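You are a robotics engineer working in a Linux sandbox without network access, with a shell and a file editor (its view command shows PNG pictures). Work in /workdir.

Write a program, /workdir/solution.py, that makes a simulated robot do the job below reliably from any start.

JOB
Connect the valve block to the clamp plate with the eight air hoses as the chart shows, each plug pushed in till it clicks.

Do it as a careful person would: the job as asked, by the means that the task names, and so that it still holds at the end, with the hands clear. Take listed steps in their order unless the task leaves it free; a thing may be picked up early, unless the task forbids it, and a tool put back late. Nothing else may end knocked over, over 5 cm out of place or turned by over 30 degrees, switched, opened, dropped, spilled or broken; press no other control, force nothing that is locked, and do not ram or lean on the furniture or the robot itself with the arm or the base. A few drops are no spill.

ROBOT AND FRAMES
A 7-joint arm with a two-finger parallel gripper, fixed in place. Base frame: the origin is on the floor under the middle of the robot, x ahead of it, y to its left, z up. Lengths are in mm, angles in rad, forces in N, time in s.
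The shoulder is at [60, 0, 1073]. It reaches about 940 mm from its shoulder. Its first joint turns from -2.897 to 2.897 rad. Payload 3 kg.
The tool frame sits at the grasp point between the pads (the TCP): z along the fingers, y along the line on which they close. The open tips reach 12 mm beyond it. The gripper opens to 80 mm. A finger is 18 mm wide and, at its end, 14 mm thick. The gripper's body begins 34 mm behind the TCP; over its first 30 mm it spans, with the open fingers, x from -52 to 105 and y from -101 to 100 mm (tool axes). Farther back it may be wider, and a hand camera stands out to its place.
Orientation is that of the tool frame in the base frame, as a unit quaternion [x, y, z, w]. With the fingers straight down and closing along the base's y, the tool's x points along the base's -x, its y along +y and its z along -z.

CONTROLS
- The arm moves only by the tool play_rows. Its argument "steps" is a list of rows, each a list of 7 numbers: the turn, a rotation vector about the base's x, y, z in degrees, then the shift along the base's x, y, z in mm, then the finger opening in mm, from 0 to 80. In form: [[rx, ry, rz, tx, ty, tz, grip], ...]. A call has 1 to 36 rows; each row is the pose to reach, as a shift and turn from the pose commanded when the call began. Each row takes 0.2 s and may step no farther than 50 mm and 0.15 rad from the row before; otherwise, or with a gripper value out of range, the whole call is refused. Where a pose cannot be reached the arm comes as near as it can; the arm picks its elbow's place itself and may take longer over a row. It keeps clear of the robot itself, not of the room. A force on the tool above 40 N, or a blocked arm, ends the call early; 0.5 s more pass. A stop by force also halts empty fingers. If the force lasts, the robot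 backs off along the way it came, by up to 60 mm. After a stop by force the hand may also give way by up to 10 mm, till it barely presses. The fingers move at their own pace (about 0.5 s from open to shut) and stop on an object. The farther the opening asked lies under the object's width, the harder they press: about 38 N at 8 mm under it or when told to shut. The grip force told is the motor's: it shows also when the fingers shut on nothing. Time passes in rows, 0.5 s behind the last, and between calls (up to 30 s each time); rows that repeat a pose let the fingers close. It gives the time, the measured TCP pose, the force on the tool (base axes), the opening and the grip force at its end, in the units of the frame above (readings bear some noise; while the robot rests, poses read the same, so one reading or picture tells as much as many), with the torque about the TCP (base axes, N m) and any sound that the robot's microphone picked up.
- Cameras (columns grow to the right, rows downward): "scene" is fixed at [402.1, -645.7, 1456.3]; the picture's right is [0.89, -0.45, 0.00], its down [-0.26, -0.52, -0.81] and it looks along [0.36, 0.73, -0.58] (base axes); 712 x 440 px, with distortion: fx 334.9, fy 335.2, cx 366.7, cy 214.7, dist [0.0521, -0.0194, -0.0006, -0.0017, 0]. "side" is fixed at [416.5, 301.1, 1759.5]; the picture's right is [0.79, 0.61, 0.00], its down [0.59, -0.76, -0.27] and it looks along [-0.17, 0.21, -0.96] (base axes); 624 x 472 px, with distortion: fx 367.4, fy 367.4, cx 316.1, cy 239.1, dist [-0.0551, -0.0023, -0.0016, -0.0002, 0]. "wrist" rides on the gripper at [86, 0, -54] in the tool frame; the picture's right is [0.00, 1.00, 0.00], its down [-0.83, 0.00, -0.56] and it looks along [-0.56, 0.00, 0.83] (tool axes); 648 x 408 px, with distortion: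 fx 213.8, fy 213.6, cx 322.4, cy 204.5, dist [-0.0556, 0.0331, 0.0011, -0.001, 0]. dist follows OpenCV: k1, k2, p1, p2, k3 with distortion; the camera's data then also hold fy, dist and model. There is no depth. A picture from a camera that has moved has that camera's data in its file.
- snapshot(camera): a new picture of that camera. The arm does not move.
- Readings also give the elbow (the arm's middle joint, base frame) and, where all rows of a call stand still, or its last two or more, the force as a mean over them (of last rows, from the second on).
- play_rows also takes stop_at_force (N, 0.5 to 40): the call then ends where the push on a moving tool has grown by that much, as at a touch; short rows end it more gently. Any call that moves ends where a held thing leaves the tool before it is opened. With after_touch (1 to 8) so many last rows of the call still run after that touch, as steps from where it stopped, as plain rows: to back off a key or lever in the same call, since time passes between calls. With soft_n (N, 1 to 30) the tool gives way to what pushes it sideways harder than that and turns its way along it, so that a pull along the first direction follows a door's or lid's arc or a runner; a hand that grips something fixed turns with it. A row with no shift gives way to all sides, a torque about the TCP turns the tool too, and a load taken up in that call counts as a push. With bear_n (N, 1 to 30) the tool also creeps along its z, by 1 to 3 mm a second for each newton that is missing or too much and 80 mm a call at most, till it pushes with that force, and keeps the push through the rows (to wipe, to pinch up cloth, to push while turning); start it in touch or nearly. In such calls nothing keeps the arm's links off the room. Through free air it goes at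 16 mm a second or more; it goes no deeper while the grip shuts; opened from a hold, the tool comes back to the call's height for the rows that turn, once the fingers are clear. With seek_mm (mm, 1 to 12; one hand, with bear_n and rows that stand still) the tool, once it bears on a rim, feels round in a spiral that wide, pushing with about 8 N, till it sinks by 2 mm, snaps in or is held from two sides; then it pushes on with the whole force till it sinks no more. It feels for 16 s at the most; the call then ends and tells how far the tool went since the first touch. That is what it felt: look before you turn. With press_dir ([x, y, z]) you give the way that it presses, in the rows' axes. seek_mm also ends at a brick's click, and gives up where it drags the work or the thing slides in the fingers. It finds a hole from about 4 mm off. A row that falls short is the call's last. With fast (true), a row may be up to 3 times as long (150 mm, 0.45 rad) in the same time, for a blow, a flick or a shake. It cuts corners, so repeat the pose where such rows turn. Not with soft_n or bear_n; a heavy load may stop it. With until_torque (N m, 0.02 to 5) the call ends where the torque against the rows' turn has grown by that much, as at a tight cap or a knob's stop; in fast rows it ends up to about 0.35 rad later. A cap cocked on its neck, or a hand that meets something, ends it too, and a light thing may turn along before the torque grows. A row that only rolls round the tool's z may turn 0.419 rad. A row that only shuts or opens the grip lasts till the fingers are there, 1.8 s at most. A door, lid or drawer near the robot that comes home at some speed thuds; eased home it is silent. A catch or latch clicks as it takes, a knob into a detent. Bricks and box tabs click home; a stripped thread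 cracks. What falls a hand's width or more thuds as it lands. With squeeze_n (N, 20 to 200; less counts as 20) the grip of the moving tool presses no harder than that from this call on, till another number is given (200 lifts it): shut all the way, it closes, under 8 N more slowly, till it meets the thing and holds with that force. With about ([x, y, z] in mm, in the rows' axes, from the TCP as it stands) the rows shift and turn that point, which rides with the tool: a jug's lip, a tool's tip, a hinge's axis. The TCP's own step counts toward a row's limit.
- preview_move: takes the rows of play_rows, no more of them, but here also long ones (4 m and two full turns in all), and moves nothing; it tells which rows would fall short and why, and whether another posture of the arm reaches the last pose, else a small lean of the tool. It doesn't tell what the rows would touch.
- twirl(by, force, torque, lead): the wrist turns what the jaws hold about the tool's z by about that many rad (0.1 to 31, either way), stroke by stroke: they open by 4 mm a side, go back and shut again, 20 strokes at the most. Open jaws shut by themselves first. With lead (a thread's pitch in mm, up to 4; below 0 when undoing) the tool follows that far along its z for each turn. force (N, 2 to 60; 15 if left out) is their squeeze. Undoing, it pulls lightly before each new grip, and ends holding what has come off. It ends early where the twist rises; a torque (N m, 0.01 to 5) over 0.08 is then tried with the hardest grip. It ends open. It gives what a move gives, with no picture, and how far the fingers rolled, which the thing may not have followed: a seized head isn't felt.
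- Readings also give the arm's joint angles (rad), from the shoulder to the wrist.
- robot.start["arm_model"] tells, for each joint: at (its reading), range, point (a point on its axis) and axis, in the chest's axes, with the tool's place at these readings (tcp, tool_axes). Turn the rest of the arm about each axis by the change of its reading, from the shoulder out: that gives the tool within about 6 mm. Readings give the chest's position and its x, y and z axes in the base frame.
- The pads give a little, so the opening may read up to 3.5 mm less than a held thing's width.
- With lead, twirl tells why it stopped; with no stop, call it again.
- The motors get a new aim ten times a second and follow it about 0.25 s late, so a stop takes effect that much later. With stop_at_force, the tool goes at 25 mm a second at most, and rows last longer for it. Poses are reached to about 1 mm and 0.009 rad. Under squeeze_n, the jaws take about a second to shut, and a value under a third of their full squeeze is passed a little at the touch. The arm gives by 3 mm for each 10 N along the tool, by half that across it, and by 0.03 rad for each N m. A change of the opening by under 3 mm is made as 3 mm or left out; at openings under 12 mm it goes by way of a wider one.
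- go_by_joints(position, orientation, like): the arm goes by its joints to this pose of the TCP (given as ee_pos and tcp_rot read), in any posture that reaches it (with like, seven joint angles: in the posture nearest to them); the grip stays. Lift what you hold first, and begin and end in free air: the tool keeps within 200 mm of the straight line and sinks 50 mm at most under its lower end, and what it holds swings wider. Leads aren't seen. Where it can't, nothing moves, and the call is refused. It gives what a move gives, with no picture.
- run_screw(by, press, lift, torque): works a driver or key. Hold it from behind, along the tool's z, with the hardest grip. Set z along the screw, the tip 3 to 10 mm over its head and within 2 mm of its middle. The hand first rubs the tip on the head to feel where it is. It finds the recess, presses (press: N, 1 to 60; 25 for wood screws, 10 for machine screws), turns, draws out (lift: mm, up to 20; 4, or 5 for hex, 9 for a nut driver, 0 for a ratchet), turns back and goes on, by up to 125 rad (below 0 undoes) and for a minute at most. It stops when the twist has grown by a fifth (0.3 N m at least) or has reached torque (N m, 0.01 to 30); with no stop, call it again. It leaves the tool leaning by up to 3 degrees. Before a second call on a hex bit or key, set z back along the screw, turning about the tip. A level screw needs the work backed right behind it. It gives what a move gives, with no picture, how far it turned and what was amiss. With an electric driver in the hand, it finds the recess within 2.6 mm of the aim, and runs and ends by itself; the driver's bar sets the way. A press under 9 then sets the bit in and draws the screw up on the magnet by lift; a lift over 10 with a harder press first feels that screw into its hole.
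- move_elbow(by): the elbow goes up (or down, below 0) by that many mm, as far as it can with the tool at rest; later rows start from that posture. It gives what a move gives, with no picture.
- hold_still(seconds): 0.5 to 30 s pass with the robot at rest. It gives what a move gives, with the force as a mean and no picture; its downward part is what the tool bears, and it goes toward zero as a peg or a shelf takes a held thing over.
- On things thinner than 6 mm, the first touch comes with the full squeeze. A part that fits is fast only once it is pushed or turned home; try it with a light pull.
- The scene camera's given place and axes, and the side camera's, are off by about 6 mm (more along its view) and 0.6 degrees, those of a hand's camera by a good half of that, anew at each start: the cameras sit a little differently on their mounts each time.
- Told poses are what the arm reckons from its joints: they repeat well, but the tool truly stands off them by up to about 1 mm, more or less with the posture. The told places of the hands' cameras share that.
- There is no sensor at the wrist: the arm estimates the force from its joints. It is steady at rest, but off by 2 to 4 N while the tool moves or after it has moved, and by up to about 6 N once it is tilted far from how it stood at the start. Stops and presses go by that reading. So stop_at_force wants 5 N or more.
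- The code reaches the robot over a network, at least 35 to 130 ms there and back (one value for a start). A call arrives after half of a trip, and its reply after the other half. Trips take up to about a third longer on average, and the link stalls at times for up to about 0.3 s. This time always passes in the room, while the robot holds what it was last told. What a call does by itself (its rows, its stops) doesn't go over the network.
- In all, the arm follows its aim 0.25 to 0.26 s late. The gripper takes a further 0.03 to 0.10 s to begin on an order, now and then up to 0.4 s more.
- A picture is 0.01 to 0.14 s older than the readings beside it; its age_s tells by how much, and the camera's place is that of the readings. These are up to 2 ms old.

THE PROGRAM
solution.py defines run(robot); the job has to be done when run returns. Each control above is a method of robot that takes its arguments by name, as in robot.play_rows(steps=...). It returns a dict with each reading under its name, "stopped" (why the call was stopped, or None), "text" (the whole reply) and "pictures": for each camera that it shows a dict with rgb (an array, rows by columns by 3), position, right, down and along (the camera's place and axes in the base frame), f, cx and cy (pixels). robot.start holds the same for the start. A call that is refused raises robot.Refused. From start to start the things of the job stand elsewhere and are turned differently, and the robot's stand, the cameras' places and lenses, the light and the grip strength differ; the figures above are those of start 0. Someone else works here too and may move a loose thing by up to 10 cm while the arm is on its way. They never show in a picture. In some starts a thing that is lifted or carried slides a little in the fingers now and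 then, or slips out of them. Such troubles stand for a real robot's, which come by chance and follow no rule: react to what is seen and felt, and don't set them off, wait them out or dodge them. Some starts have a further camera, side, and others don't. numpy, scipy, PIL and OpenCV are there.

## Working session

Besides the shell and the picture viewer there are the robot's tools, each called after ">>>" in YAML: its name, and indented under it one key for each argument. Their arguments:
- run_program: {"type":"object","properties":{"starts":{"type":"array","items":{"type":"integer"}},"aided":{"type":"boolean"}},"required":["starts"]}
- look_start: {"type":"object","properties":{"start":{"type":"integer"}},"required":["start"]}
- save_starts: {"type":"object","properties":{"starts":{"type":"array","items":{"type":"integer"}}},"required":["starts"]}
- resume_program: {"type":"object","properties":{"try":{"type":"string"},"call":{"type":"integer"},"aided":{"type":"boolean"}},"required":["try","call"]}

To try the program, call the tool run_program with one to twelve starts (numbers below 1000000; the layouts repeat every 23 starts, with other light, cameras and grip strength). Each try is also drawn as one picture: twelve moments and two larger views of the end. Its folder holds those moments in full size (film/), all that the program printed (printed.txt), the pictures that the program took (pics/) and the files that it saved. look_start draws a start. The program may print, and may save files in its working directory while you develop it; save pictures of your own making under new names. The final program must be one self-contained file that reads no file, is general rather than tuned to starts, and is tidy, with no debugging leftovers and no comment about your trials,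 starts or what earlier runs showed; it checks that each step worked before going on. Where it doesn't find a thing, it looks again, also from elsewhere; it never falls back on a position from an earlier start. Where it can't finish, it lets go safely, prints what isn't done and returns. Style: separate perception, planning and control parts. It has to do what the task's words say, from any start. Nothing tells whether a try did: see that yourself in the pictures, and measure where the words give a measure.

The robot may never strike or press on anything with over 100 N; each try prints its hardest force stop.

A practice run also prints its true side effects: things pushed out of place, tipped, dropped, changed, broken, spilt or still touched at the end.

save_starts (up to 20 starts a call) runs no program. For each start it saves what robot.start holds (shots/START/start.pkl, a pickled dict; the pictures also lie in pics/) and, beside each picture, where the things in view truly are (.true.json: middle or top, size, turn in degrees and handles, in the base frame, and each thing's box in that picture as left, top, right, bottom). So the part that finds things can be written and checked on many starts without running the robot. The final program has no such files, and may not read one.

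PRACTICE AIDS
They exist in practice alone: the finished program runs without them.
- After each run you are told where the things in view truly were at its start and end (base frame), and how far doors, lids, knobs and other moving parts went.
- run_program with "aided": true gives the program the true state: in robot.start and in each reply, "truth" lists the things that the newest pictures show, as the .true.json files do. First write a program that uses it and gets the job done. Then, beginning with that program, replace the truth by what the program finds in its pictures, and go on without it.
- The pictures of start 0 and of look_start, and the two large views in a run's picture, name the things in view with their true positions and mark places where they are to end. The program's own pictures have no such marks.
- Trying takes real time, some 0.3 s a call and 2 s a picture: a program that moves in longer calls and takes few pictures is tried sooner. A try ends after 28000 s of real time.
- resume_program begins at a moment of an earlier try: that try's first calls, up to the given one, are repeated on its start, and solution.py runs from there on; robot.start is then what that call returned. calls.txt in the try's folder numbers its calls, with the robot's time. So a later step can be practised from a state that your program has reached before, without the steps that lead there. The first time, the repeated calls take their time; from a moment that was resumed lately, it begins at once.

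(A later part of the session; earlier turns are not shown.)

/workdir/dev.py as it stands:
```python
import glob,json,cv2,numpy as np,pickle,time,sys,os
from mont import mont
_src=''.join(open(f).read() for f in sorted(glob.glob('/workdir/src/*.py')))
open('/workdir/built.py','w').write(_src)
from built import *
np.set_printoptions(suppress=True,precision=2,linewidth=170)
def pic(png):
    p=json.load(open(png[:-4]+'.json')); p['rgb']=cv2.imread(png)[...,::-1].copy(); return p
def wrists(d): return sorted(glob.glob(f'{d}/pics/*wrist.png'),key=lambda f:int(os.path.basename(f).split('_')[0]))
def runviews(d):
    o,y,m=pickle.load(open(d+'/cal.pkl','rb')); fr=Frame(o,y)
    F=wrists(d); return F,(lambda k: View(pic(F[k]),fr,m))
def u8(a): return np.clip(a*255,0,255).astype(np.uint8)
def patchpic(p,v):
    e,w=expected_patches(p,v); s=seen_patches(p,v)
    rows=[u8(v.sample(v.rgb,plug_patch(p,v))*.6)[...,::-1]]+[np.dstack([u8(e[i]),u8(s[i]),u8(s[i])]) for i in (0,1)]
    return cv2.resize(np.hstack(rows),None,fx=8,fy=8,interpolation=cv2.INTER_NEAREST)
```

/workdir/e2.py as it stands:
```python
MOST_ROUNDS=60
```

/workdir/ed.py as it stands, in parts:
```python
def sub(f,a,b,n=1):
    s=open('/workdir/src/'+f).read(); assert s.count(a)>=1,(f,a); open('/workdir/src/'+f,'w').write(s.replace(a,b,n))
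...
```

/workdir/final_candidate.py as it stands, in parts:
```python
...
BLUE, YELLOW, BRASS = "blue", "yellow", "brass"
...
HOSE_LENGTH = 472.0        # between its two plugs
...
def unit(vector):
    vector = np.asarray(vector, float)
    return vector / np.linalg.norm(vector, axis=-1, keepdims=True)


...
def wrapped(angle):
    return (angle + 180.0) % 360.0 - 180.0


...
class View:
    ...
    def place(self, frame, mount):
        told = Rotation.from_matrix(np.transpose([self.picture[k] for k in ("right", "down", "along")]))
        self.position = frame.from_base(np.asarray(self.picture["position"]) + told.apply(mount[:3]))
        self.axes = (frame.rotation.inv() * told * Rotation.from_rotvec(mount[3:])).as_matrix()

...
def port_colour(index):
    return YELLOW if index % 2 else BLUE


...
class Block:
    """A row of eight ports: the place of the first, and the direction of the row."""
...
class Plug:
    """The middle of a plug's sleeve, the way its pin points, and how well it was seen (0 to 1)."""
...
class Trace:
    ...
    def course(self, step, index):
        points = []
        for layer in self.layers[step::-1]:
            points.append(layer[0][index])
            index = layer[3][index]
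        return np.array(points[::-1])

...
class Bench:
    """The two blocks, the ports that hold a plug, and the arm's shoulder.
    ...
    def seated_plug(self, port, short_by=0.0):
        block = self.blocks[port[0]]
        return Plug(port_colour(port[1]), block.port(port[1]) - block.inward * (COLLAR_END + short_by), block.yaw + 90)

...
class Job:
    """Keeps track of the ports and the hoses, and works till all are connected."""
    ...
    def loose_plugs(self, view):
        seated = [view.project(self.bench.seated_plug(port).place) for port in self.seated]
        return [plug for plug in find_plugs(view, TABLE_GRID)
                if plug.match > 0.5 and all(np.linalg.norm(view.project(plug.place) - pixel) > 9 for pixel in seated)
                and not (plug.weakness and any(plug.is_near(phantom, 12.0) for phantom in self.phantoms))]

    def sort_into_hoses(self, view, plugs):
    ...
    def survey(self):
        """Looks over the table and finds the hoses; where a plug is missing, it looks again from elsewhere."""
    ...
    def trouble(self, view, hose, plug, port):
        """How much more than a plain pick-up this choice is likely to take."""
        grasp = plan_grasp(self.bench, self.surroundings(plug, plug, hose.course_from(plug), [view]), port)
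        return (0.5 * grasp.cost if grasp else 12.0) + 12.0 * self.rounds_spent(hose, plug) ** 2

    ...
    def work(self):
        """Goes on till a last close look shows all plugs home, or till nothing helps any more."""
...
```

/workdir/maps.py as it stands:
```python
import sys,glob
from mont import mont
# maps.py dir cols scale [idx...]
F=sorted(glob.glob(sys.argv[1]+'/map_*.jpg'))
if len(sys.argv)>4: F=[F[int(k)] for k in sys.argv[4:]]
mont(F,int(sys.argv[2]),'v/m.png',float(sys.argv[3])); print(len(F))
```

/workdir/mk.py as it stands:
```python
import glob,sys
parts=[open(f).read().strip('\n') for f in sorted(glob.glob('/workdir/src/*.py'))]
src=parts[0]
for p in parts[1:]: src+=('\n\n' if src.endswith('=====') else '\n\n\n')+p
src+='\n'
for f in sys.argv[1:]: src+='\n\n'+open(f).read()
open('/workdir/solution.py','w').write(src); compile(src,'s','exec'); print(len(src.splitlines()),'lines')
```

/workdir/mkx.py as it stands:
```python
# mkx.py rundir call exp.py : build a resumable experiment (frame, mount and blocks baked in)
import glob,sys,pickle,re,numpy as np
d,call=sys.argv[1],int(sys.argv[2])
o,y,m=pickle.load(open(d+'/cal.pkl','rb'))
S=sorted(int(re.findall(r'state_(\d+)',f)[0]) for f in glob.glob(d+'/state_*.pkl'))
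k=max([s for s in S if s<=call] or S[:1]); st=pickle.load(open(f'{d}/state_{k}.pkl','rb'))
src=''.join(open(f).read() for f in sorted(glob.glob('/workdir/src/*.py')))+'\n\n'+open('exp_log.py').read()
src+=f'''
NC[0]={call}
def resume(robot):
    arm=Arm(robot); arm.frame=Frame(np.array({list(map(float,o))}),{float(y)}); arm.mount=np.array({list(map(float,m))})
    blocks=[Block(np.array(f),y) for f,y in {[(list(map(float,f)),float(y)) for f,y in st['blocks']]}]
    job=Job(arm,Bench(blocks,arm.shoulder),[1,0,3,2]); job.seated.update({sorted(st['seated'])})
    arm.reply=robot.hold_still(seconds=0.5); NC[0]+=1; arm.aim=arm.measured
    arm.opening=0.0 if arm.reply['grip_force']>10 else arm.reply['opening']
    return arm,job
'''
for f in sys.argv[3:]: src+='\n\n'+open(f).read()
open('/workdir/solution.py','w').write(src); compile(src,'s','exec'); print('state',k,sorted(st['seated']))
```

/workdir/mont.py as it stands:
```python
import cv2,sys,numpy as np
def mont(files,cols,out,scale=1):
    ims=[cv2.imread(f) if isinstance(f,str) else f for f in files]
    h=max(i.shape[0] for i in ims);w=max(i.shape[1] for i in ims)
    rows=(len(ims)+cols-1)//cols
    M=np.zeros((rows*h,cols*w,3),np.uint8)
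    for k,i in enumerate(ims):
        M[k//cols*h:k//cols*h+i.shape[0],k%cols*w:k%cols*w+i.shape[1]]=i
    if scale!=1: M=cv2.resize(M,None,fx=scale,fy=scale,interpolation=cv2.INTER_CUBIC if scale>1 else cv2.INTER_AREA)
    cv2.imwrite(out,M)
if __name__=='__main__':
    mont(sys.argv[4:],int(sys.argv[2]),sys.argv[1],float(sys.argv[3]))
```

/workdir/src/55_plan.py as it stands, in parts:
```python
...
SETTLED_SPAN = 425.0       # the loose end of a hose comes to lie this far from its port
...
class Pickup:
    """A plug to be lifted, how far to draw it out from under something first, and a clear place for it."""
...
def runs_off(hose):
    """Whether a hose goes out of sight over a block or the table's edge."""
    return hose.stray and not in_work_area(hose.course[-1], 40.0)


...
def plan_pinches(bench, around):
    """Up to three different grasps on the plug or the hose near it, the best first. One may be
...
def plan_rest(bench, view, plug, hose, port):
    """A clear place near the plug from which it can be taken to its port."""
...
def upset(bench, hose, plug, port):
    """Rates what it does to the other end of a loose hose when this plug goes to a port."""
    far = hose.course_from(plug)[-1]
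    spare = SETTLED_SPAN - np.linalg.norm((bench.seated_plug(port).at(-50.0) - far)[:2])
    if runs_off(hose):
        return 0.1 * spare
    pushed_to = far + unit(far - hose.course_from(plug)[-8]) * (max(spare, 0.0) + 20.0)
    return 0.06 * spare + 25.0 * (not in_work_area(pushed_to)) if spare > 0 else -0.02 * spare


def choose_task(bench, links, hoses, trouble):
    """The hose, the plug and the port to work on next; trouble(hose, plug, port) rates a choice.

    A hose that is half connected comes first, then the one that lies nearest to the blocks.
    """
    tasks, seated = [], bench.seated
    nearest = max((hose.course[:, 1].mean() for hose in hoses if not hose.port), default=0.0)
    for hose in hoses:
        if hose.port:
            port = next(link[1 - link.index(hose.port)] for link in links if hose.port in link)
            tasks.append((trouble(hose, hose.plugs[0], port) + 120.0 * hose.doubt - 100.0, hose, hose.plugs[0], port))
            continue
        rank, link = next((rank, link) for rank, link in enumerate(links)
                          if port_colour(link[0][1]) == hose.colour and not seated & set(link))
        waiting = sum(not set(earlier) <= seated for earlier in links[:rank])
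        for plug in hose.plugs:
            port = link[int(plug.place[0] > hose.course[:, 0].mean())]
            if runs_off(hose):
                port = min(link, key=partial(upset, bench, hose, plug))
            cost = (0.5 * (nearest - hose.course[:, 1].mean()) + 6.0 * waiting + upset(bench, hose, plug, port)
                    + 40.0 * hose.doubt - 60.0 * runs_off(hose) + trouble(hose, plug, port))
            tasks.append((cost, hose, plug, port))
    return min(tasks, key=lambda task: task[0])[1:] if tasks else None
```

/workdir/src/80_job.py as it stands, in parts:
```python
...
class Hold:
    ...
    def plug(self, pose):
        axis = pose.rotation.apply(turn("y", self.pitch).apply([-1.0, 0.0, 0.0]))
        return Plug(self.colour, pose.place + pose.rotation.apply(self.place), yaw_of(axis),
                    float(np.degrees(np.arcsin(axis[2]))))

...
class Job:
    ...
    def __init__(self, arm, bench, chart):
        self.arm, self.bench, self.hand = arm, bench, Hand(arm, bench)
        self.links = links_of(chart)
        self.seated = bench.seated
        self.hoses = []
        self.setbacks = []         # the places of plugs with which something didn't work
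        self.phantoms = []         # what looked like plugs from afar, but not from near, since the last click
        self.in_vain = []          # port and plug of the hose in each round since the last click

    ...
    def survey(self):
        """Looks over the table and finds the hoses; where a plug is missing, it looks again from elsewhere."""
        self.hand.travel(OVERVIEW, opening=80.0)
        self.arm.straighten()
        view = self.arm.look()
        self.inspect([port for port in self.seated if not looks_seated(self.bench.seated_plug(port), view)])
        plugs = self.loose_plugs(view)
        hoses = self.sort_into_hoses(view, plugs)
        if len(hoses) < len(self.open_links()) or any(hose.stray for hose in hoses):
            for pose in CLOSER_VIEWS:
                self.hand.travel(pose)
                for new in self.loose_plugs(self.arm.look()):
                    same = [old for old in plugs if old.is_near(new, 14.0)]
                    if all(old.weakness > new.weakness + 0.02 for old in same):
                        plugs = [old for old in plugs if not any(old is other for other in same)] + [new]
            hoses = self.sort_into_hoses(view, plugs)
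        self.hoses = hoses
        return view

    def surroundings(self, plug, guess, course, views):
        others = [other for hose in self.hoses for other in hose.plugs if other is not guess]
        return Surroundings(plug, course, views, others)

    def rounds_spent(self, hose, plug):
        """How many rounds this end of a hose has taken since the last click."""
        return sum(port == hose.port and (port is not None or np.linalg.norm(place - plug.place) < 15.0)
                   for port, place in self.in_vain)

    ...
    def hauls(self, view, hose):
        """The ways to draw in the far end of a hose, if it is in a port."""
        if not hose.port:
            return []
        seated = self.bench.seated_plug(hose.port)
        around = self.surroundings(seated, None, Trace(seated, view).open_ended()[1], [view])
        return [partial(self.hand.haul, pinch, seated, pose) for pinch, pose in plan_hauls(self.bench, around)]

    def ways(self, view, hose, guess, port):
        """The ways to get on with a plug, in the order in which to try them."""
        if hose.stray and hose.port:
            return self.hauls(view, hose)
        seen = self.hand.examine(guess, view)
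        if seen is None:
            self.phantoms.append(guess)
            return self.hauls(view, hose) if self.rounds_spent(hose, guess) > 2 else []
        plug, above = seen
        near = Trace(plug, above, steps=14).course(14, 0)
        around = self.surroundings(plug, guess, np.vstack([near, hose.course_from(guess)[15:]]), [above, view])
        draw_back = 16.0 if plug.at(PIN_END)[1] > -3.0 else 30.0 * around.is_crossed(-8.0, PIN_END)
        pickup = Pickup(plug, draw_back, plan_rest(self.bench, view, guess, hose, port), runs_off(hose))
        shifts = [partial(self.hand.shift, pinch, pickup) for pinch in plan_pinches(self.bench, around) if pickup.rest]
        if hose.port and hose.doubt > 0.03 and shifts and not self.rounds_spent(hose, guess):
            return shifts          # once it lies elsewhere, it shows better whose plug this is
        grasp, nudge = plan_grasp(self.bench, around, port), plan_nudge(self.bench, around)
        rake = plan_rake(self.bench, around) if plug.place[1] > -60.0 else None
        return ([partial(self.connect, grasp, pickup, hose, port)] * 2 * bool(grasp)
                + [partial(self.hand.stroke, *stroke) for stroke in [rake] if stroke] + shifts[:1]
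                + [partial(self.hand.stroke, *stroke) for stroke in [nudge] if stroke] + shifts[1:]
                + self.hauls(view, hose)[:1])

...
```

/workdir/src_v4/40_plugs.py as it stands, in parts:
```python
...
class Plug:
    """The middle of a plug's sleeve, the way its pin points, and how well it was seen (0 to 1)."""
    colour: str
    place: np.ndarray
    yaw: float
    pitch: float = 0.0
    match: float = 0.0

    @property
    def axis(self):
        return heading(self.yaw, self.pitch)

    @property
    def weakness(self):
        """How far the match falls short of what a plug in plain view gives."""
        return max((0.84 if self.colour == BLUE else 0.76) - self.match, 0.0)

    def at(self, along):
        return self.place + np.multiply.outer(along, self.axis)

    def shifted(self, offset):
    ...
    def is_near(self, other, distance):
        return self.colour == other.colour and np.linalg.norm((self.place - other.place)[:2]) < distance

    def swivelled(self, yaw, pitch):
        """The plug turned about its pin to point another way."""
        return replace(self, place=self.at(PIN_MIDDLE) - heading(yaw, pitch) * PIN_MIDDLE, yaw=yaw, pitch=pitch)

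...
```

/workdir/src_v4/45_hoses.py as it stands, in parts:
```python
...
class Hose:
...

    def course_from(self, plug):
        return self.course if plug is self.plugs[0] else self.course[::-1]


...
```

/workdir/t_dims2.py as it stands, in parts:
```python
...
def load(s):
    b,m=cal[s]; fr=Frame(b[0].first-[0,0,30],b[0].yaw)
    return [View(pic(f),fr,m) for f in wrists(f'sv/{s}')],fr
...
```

```bash
cd /workdir; cat > t_cost.py <<'E'
from dev import *
import re
# t_cost.py dir call... : the costs of the tasks in surveys
d=sys.argv[1]; F,V=runviews(d)
L=open(d+'/log.txt').read().splitlines()
for call in map(int,sys.argv[2:]):
    st=pickle.load(open(f'{d}/state_{call}.pkl','rb'))
    B=Bench([Block(*b) for b in st['blocks']],st['shoulder']); B.seated.update(st['seated'])
    i=next(i for i,l in enumerate(L) if l.startswith(f'SURVEY call {call} '))
    npic=int(L[i].split()[4])
    views=[V(k) for k in range(npic-3,npic)]
    v=[w for w in views if w.position[2]>300][-1]
    class A: robot=None
    J=Job(A,B,[1,0,3,2]); J.hoses=J.sort_into_hoses(v,J.loose_plugs(v))
    print('call',call)
    for h in J.hoses:
        for p in h.plugs:
            if h.port: continue
            rank, link = next((rank, link) for rank, link in enumerate(J.links) if port_colour(link[0][1]) == h.colour and not B.seated & set(link))
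            port = link[int(p.place[0] > h.course[:, 0].mean())]
            print(' ',h.colour,p.place[:2].round(),round(p.match,2),'stray'*h.stray,'y',round(h.course[:,1].mean()),'rank',rank,port,'upset',round(upset(B,h,p,port),1),'doubt',round(h.doubt,2),'trouble',round(J.trouble(v,h,p,port),1))
    t=choose_task(B,J.links,J.hoses,lambda *c:J.trouble(v,*c)); print('  ->',t[1].colour,t[1].place[:2].round(),t[2])
E
python3 t_cost.py runs/027_start317 115 171 278
```

```text
call 115
  blue [ 555. -283.] 0.94  y -280 rank 2 (1, 6) upset 1.6 doubt 0.0 trouble 0.0
  blue [  45. -277.] 0.95  y -280 rank 2 (0, 4) upset 0.6 doubt 0.0 trouble 0.0
  blue [  24. -208.] 0.93  y -208 rank 2 (0, 4) upset 1.4 doubt 0.0 trouble 2.2
  blue [ 534. -208.] 0.94  y -208 rank 2 (1, 6) upset 1.5 doubt 0.0 trouble 2.2
  blue [ 533. -152.] 0.93  y -152 rank 2 (1, 6) upset 1.2 doubt 0.0 trouble 0.0
  blue [  24. -152.] 0.94  y -152 rank 2 (0, 4) upset 2.2 doubt 0.0 trouble 0.0
  yellow [ 91. -65.] 0.87  y -83 rank 1 (0, 1) upset 2.4 doubt 0.25 trouble 3.2
  yellow [597. -78.] 0.88  y -83 rank 1 (1, 3) upset 6.8 doubt 0.25 trouble 2.2
  yellow [ 598. -109.] 0.86 stray y -99 rank 1 (1, 3) upset 39.2 doubt 0.25 trouble 0.8
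  yellow [  25. -236.] 0.76  y -236 rank 1 (0, 1) upset 1.7 doubt 0.0 trouble 2.0
  yellow [ 533. -235.] 0.78  y -236 rank 1 (1, 3) upset 0.6 doubt 0.0 trouble 2.2
  yellow [517. -60.] 0.74 stray y -80 rank 1 (1, 3) upset 34.3 doubt 0.0 trouble 3.5
  -> yellow [ 91. -65.] (0, 1)
call 171
  blue [  45. -277.] 0.95  y -280 rank 2 (0, 4) upset 0.5 doubt 0.0 trouble 0.0
  blue [ 554. -283.] 0.95  y -280 rank 2 (1, 6) upset 1.6 doubt 0.0 trouble 0.0
  blue [ 533. -208.] 0.94  y -208 rank 2 (1, 6) upset 1.5 doubt 0.0 trouble 2.2
  blue [  24. -208.] 0.95  y -208 rank 2 (0, 4) upset 1.3 doubt 0.0 trouble 2.2
  blue [ 534. -152.] 0.93  y -153 rank 2 (1, 6) upset 1.2 doubt 0.0 trouble 0.0
  blue [  24. -152.] 0.94  y -153 rank 2 (0, 4) upset 2.2 doubt 0.0 trouble 0.0
  yellow [ 595. -111.] 0.88 stray y -124 rank 3 (1, 7) upset 5.2 doubt 0.0 trouble 0.0
  yellow [ 533. -235.] 0.78  y -235 rank 3 (1, 7) upset 2.3 doubt 0.0 trouble 2.2
  yellow [  25. -236.] 0.85  y -235 rank 3 (0, 5) upset 2.5 doubt 0.0 trouble 2.0
  yellow [510. -63.] 0.77 stray y -105 rank 3 (1, 7) upset 0.7 doubt 0.0 trouble 1.5
  -> yellow [510. -63.] (1, 7)
call 278
  blue [ 555. -283.] 0.95  y -280 rank 2 (1, 6) upset 1.6 doubt 0.0 trouble 0.0
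  blue [  45. -277.] 0.95  y -280 rank 2 (0, 4) upset 0.6 doubt 0.0 trouble 0.0
  blue [ 534. -208.] 0.94  y -208 rank 2 (1, 6) upset 1.5 doubt 0.0 trouble 2.2
  blue [  24. -208.] 0.95  y -208 rank 2 (0, 4) upset 1.2 doubt 0.0 trouble 2.2
  blue [ 533. -152.] 0.94  y -157 rank 2 (1, 6) upset 1.2 doubt 0.0 trouble 0.0
  blue [  24. -152.] 0.94  y -157 rank 2 (0, 4) upset 2.2 doubt 0.0 trouble 0.0
  yellow [ 533. -235.] 0.79  y -235 rank 5 (1, 1) upset 4.4 doubt 0.0 trouble 2.2
  yellow [  25. -236.] 0.91  y -235 rank 5 (0, 3) upset 0.4 doubt 0.0 trouble 2.0
  yellow [511. -63.] 0.78 stray y -106 rank 5 (1, 1) upset 37.9 doubt 0.0 trouble 1.5
  -> blue [ 533. -152.] (1, 6)
```

```bash
cd /workdir; cp -r src src_v5; cat ed.py; cat > /tmp/p.py <<'E'
from ed import *
sub('src/40_plugs.py','''    def swivelled(self, yaw, pitch):''','''    def lies_like(self, other):
        return self.is_near(other, 7.0) and abs(wrapped(self.yaw - other.yaw)) < 15.0

    def swivelled(self, yaw, pitch):''')
sub('src/45_hoses.py','''    for hose in hoses:
        for old in hose.plugs:
            if old.is_near(plug, 7.0) and abs(wrapped(old.yaw - plug.yaw)) < 15:
                return hose
    return None
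''','''    return next((hose for hose in hoses if any(map(plug.lies_like, hose.plugs))), None)
''')
sub('src/45_hoses.py','''    def course_from(self, plug):''','''    @property
    def is_covered(self):
        return self.stray or any(plug.weakness > 0.12 for plug in self.plugs)

    def course_from(self, plug):''')
sub('src/55_plan.py','''    far = hose.course_from(plug)[-1]
    spare = SETTLED_SPAN - np.linalg.norm((bench.seated_plug(port).at(-50.0) - far)[:2])
    if runs_off(hose):
        return 0.1 * spare
    pushed_to = far + unit(far - hose.course_from(plug)[-8]) * (max(spare, 0.0) + 20.0)
''','''    course, root = hose.course_from(plug), bench.seated_plug(port).at(-50.0)
    if runs_off(hose):
        return 0.1 * (SETTLED_SPAN - np.linalg.norm((root - course[-1])[:2]))
    onward = unit(course[-1] - course[-8])
    far = course[-1] + onward * hose.stray * HOSE_LENGTH / 4
    spare = SETTLED_SPAN - np.linalg.norm((root - far)[:2])
    pushed_to = far + onward * (max(spare, 0.0) + 20.0)
''')
sub('src/55_plan.py','''    A hose that is half connected comes first, then the one that lies nearest to the blocks.
''','''    A hose that is half connected comes first, then one that is slipping away or getting buried,
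    then the one that lies nearest to the blocks.
''')
sub('src/55_plan.py','''            cost = (0.5 * (nearest - hose.course[:, 1].mean()) + 6.0 * waiting + upset(bench, hose, plug, port)
                    + 40.0 * hose.doubt - 60.0 * runs_off(hose) + trouble(hose, plug, port))
''','''            urgency = 60.0 if runs_off(hose) else 25.0 * (hose.is_covered and plug.weakness < 0.05)
            cost = (0.5 * (nearest - hose.course[:, 1].mean()) + 6.0 * waiting + upset(bench, hose, plug, port)
                    + 40.0 * hose.doubt - urgency + trouble(hose, plug, port))
''')
sub('src/80_job.py','''        self.setbacks = []  ''','''        self.sightings = []        # all loose plugs that were ever in plain view
        self.setbacks = []  ''')
sub('src/80_job.py','''        self.hoses = hoses
        return view
''','''        self.hoses = hoses
        self.sightings += [plug for plug in plugs if plug.weakness < 0.03]
        return view
''')
sub('src/80_job.py','''    def ways(self, view, hose, guess, port):''','''    def ways_unseen(self, view, hose, guess, port):
        """The ways to get on with a plug that doesn't show from near. If it lay there in plain view
        earlier, it is only covered and can be drawn out by its hose."""
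        spent = self.rounds_spent(hose, guess)
        if spent < 4 and any(map(guess.lies_like, self.sightings)):
            pinches = plan_pinches(self.bench, self.surroundings(guess, guess, hose.course_from(guess), [view]))
            pickup = Pickup(guess, 30.0, plan_rest(self.bench, view, guess, hose, port))
            return [partial(self.hand.shift, pinch, pickup) for pinch in pinches if pickup.rest]
        self.phantoms.append(guess)
        return self.hauls(view, hose) if spent > 2 else []

    def ways(self, view, hose, guess, port):''')
sub('src/80_job.py','''            self.phantoms.append(guess)
            return self.hauls(view, hose) if self.rounds_spent(hose, guess) > 2 else []
''','''            return self.ways_unseen(view, hose, guess, port)
''')
E
PYTHONPATH=. python3 /tmp/p.py; python3 t_cost.py runs/027_start317 115 278 | grep -v blue; cat x1.py
```

```text
def sub(f,a,b,n=1):
    s=open('/workdir/src/'+f).read(); assert s.count(a)>=1,(f,a); open('/workdir/src/'+f,'w').write(s.replace(a,b,n))
def cut(f,a,b,new):
    s=open('/workdir/src/'+f).read(); i=s.index(a); j=s.index(b,i) if b else len(s); open('/workdir/src/'+f,'w').write(s[:i]+new+s[j:])
call 115
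  yellow [ 91. -65.] 0.87  y -83 rank 1 (0, 1) upset 2.4 doubt 0.25 trouble 3.2
  yellow [597. -78.] 0.88  y -83 rank 1 (1, 3) upset 6.8 doubt 0.25 trouble 2.2
  yellow [ 598. -109.] 0.86 stray y -99 rank 1 (1, 3) upset 39.2 doubt 0.25 trouble 0.8
  yellow [  25. -236.] 0.76  y -236 rank 1 (0, 1) upset 1.7 doubt 0.0 trouble 2.0
  yellow [ 533. -235.] 0.78  y -236 rank 1 (1, 3) upset 0.6 doubt 0.0 trouble 2.2
  yellow [517. -60.] 0.74 stray y -80 rank 1 (1, 3) upset 34.3 doubt 0.0 trouble 3.5
  -> yellow [ 91. -65.] (0, 1)
call 278
  yellow [ 533. -235.] 0.79  y -235 rank 5 (1, 1) upset 4.4 doubt 0.0 trouble 2.2
  yellow [  25. -236.] 0.91  y -235 rank 5 (0, 3) upset 0.4 doubt 0.0 trouble 2.0
  yellow [511. -63.] 0.78 stray y -106 rank 5 (1, 1) upset 37.9 doubt 0.0 trouble 1.5
def run(robot):
    arm,job=resume(robot); h=job.hand
    down=np.array([441.4,-88.,28.5])
    back = arm.pose.shifted(0.5 * (down - arm.pose.place) + [0, 0, 3.0])
    arm.move(back, back.shifted([0, 0, 40.0]), speed=80.0)
    h.rise()
    h.travel(OVERVIEW,80.0); job.survey()Traceback (most recent call last):
  File "/tmp/p.py", line 2, in <module>
    sub('src/40_plugs.py','''    def swivelled(self, yaw, pitch):''','''    def lies_like(self, other):
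    ~~~^^^^^^^^^^^^^^^^^^^^^^^^^^^^^^^^^^^^^^^^^^^^^^^^^^^^^^^^^^^^^^^^^^^^^^^^^^^^^^^^^^^^^^^^^^^^^^^^
            return self.is_near(other, 7.0) and abs(wrapped(self.yaw - other.yaw)) < 15.0
            ^^^^^^^^^^^^^^^^^^^^^^^^^^^^^^^^^^^^^^^^^^^^^^^^^^^^^^^^^^^^^^^^^^^^^^^^^^^^^
    
    
        def swivelled(self, yaw, pitch):''')
        ^^^^^^^^^^^^^^^^^^^^^^^^^^^^^^^^^^^^
  File "/workdir/ed.py", line 2, in sub
    s=open('/workdir/src/'+f).read(); assert s.count(a)>=1,(f,a); open('/workdir/src/'+f,'w').write(s.replace(a,b,n))
      ~~~~^^^^^^^^^^^^^^^^^^^
FileNotFoundError: [Errno 2] No such file or directory: '/workdir/src/src/40_plugs.py'
```

```bash
cd /workdir; sed -i "s#sub('src/#sub('#" /tmp/p.py; PYTHONPATH=. python3 /tmp/p.py; python3 t_cost.py runs/027_start317 115 278 | grep -v "  blue"
cat > x1.py <<'E'
MOST_ROUNDS=4
def run(robot):
    arm,job=resume(robot)
    job.sightings.append(Plug(YELLOW,np.array([508.7,-63.2,7.5]),15.0))
    job.phantoms.append(Plug(YELLOW,np.array([322.2,-120.4,7.5]),7.0))
    job.work(); job.survey()
E
python3 mkx.py runs/027_start317 330 x1.py
```

```text
call 115
  yellow [ 91. -65.] 0.87  y -83 rank 1 (0, 1) upset 2.4 doubt 0.25 trouble 3.2
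  yellow [597. -78.] 0.88  y -83 rank 1 (1, 3) upset 6.8 doubt 0.25 trouble 2.2
  yellow [ 598. -109.] 0.86 stray y -99 rank 1 (1, 3) upset 32.3 doubt 0.25 trouble 0.8
  yellow [  25. -236.] 0.76  y -236 rank 1 (0, 1) upset 1.7 doubt 0.0 trouble 2.0
  yellow [ 533. -235.] 0.78  y -236 rank 1 (1, 3) upset 0.6 doubt 0.0 trouble 2.2
  yellow [517. -60.] 0.74 stray y -80 rank 1 (1, 3) upset 27.3 doubt 0.0 trouble 3.5
  -> yellow [517. -60.] (1, 3)
call 278
  yellow [ 533. -235.] 0.79  y -235 rank 5 (1, 1) upset 4.4 doubt 0.0 trouble 2.2
  yellow [  25. -236.] 0.91  y -235 rank 5 (0, 3) upset 0.4 doubt 0.0 trouble 2.0
  yellow [511. -63.] 0.78 stray y -106 rank 5 (1, 1) upset 31.1 doubt 0.0 trouble 1.5
  -> yellow [511. -63.] (1, 1)
state 330 [(0, 0), (0, 1), (0, 4), (0, 5), (1, 2), (1, 3), (1, 6), (1, 7)]
```

>>> resume_program:
  try: "027_start317"
  call: 330

```text
start 317: the program ran to its end; ended at 955 s after 90 calls; force stops 0; side effects: none; picture: runs/028_start317/film.png
truly, at the start (base frame, mm): blue air hose middle [201.0, 412.0, 744.0]; blue hose plug middle [-59.0, 415.0, 747.0], turned -91.0 degrees; blue hose plug middle [461.0, 408.0, 747.0], turned -92.0 degrees; yellow air hose middle [180.0, 456.0, 744.0]; yellow hose plug middle [-80.0, 456.0, 747.0], turned -92.0 degrees; yellow hose plug middle [440.0, 456.0, 747.0], turned -91.0 degrees; blue air hose middle [180.0, 484.0, 744.0]; blue hose plug middle [-80.0, 484.0, 747.0], turned -90.0 degrees; blue hose plug middle [440.0, 484.0, 747.0], turned -91.0 degrees; yellow air hose middle [244.0, 631.0, 744.0]; yellow hose plug middle [-16.0, 641.0, 747.0], turned -108.0 degrees; yellow hose plug middle [503.0, 614.0, 747.0], turned -107.0 degrees; blue air hose middle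 [180.0, 540.0, 744.0]; blue hose plug middle [-80.0, 540.0, 747.0], turned -90.0 degrees; blue hose plug middle [440.0, 540.0, 747.0], turned -91.0 degrees; yellow air hose middle [245.0, 569.0, 744.0]
truly, at the end (base frame, mm): blue air hose middle [201.0, 412.0, 744.0]; blue hose plug middle [-59.0, 415.0, 747.0], turned -91.0 degrees; blue hose plug middle [461.0, 408.0, 747.0], turned -92.0 degrees; yellow air hose middle [180.0, 456.0, 744.0]; yellow hose plug middle [-80.0, 452.0, 747.0], turned -87.0 degrees; yellow hose plug middle [440.0, 460.0, 748.0], turned 91.0 degrees; blue air hose middle [133.0, 526.0, 754.0]; blue hose plug middle [-31.0, 680.0, 771.0], turned -84.0 degrees; blue hose plug middle [380.0, 484.0, 748.0], turned -107.0 degrees; yellow air hose middle [126.0, 587.0, 754.0]; yellow hose plug middle [-64.0, 680.0, 770.0], turned 51.0 degrees; yellow hose plug middle [322.0, 680.0, 770.0], turned -65.0 degrees; blue air hose middle [230.0, 589.0, 762.0]; blue hose plug middle [37.0, 680.0, 770.0], turned 2.0 degrees; blue hose plug middle [424.0, 680.0, 770.0], turned -99.0 degrees; yellow air hose middle [265.0, 588.0, 758.0]
```

```bash
cd /workdir; python3 sm.py runs/028_start317; python3 maps.py runs/028_start317 2 0.9
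```

```text
== runs/028_start317
337/p3 n8 stray y(506,-63,17).62>11 UNSEEN shift s-32 {off 1.5}
352/p6 n8 y(467,-58,19).72>11 g38,34 s-4 {seek} OK6
375/p10 n9 y(-56,-86,165).70>03 g38,38 s0 OK4
396/p14 n10 b(24,-208,181).95>02 g12,38 s0 {seek} OK6
420/p18 n11
5
```

View /workdir/v/m.png

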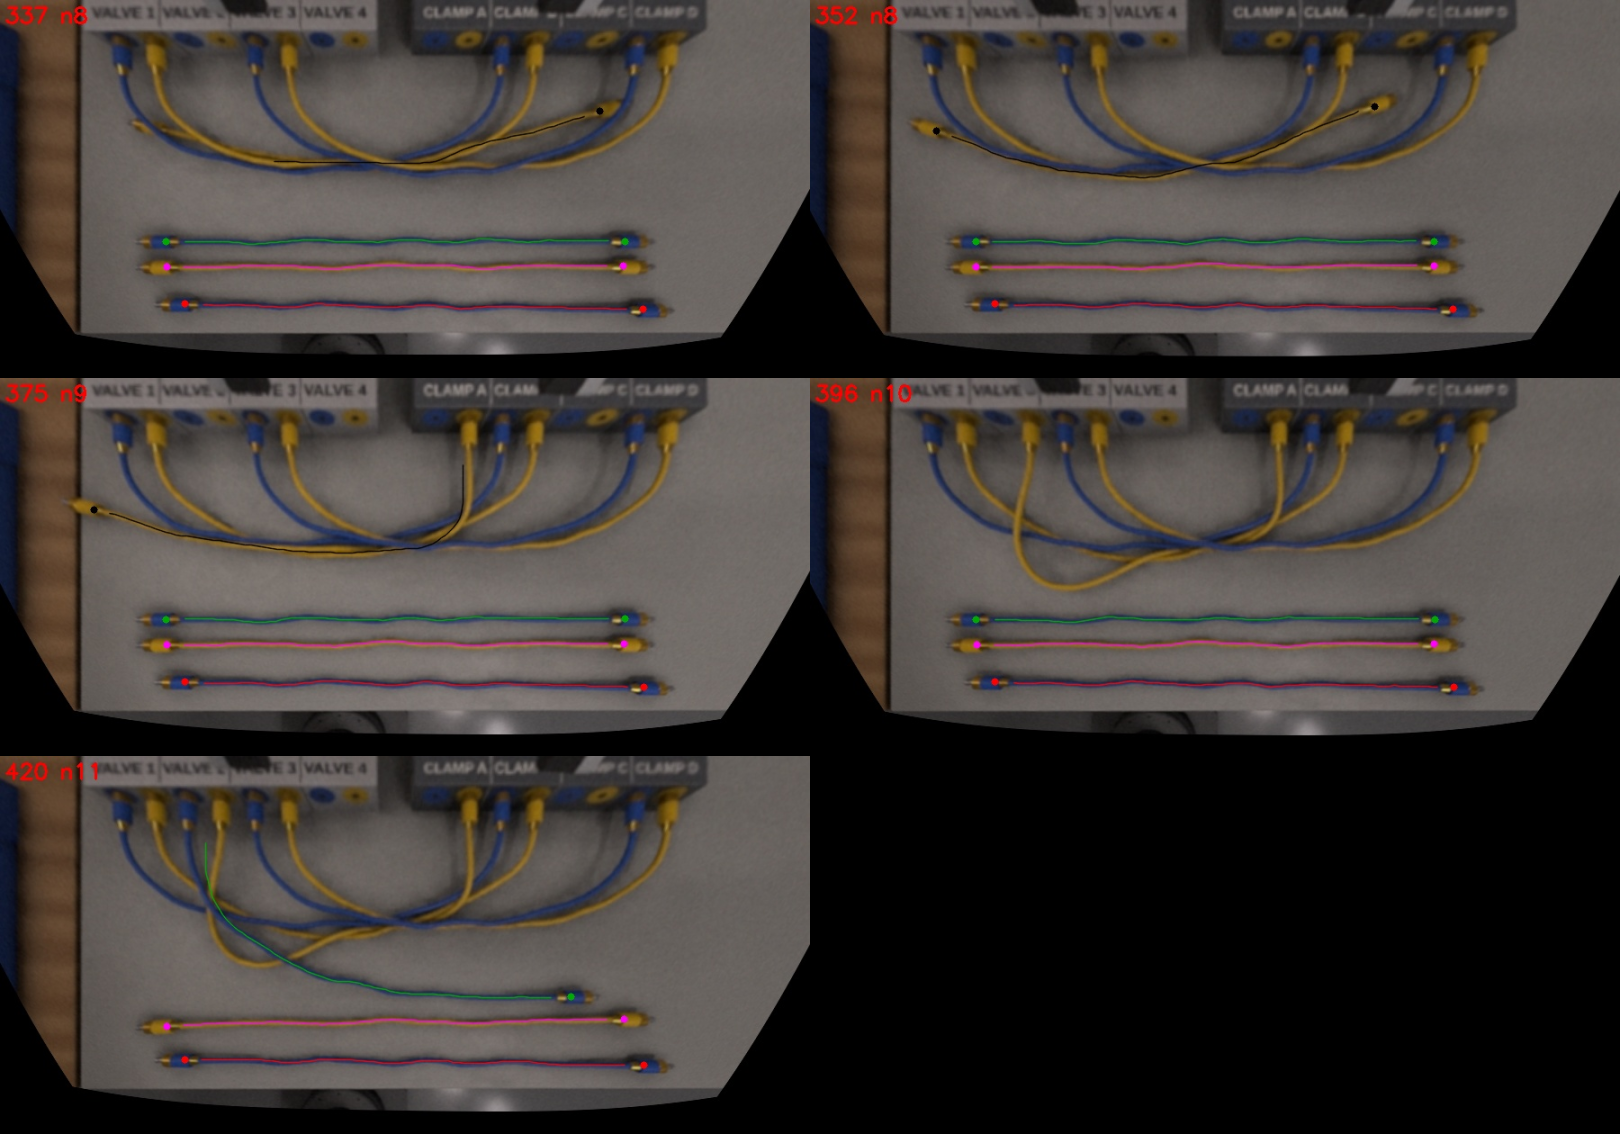

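```bash
cd /workdir; python3 -c "
from ed import *
sub('55_plan.py','else 25.0 * (hose.is_covered','else 15.0 * (hose.is_covered')"; python3 mk.py exp_log.py e2.py
```

```text
1950 lines
```

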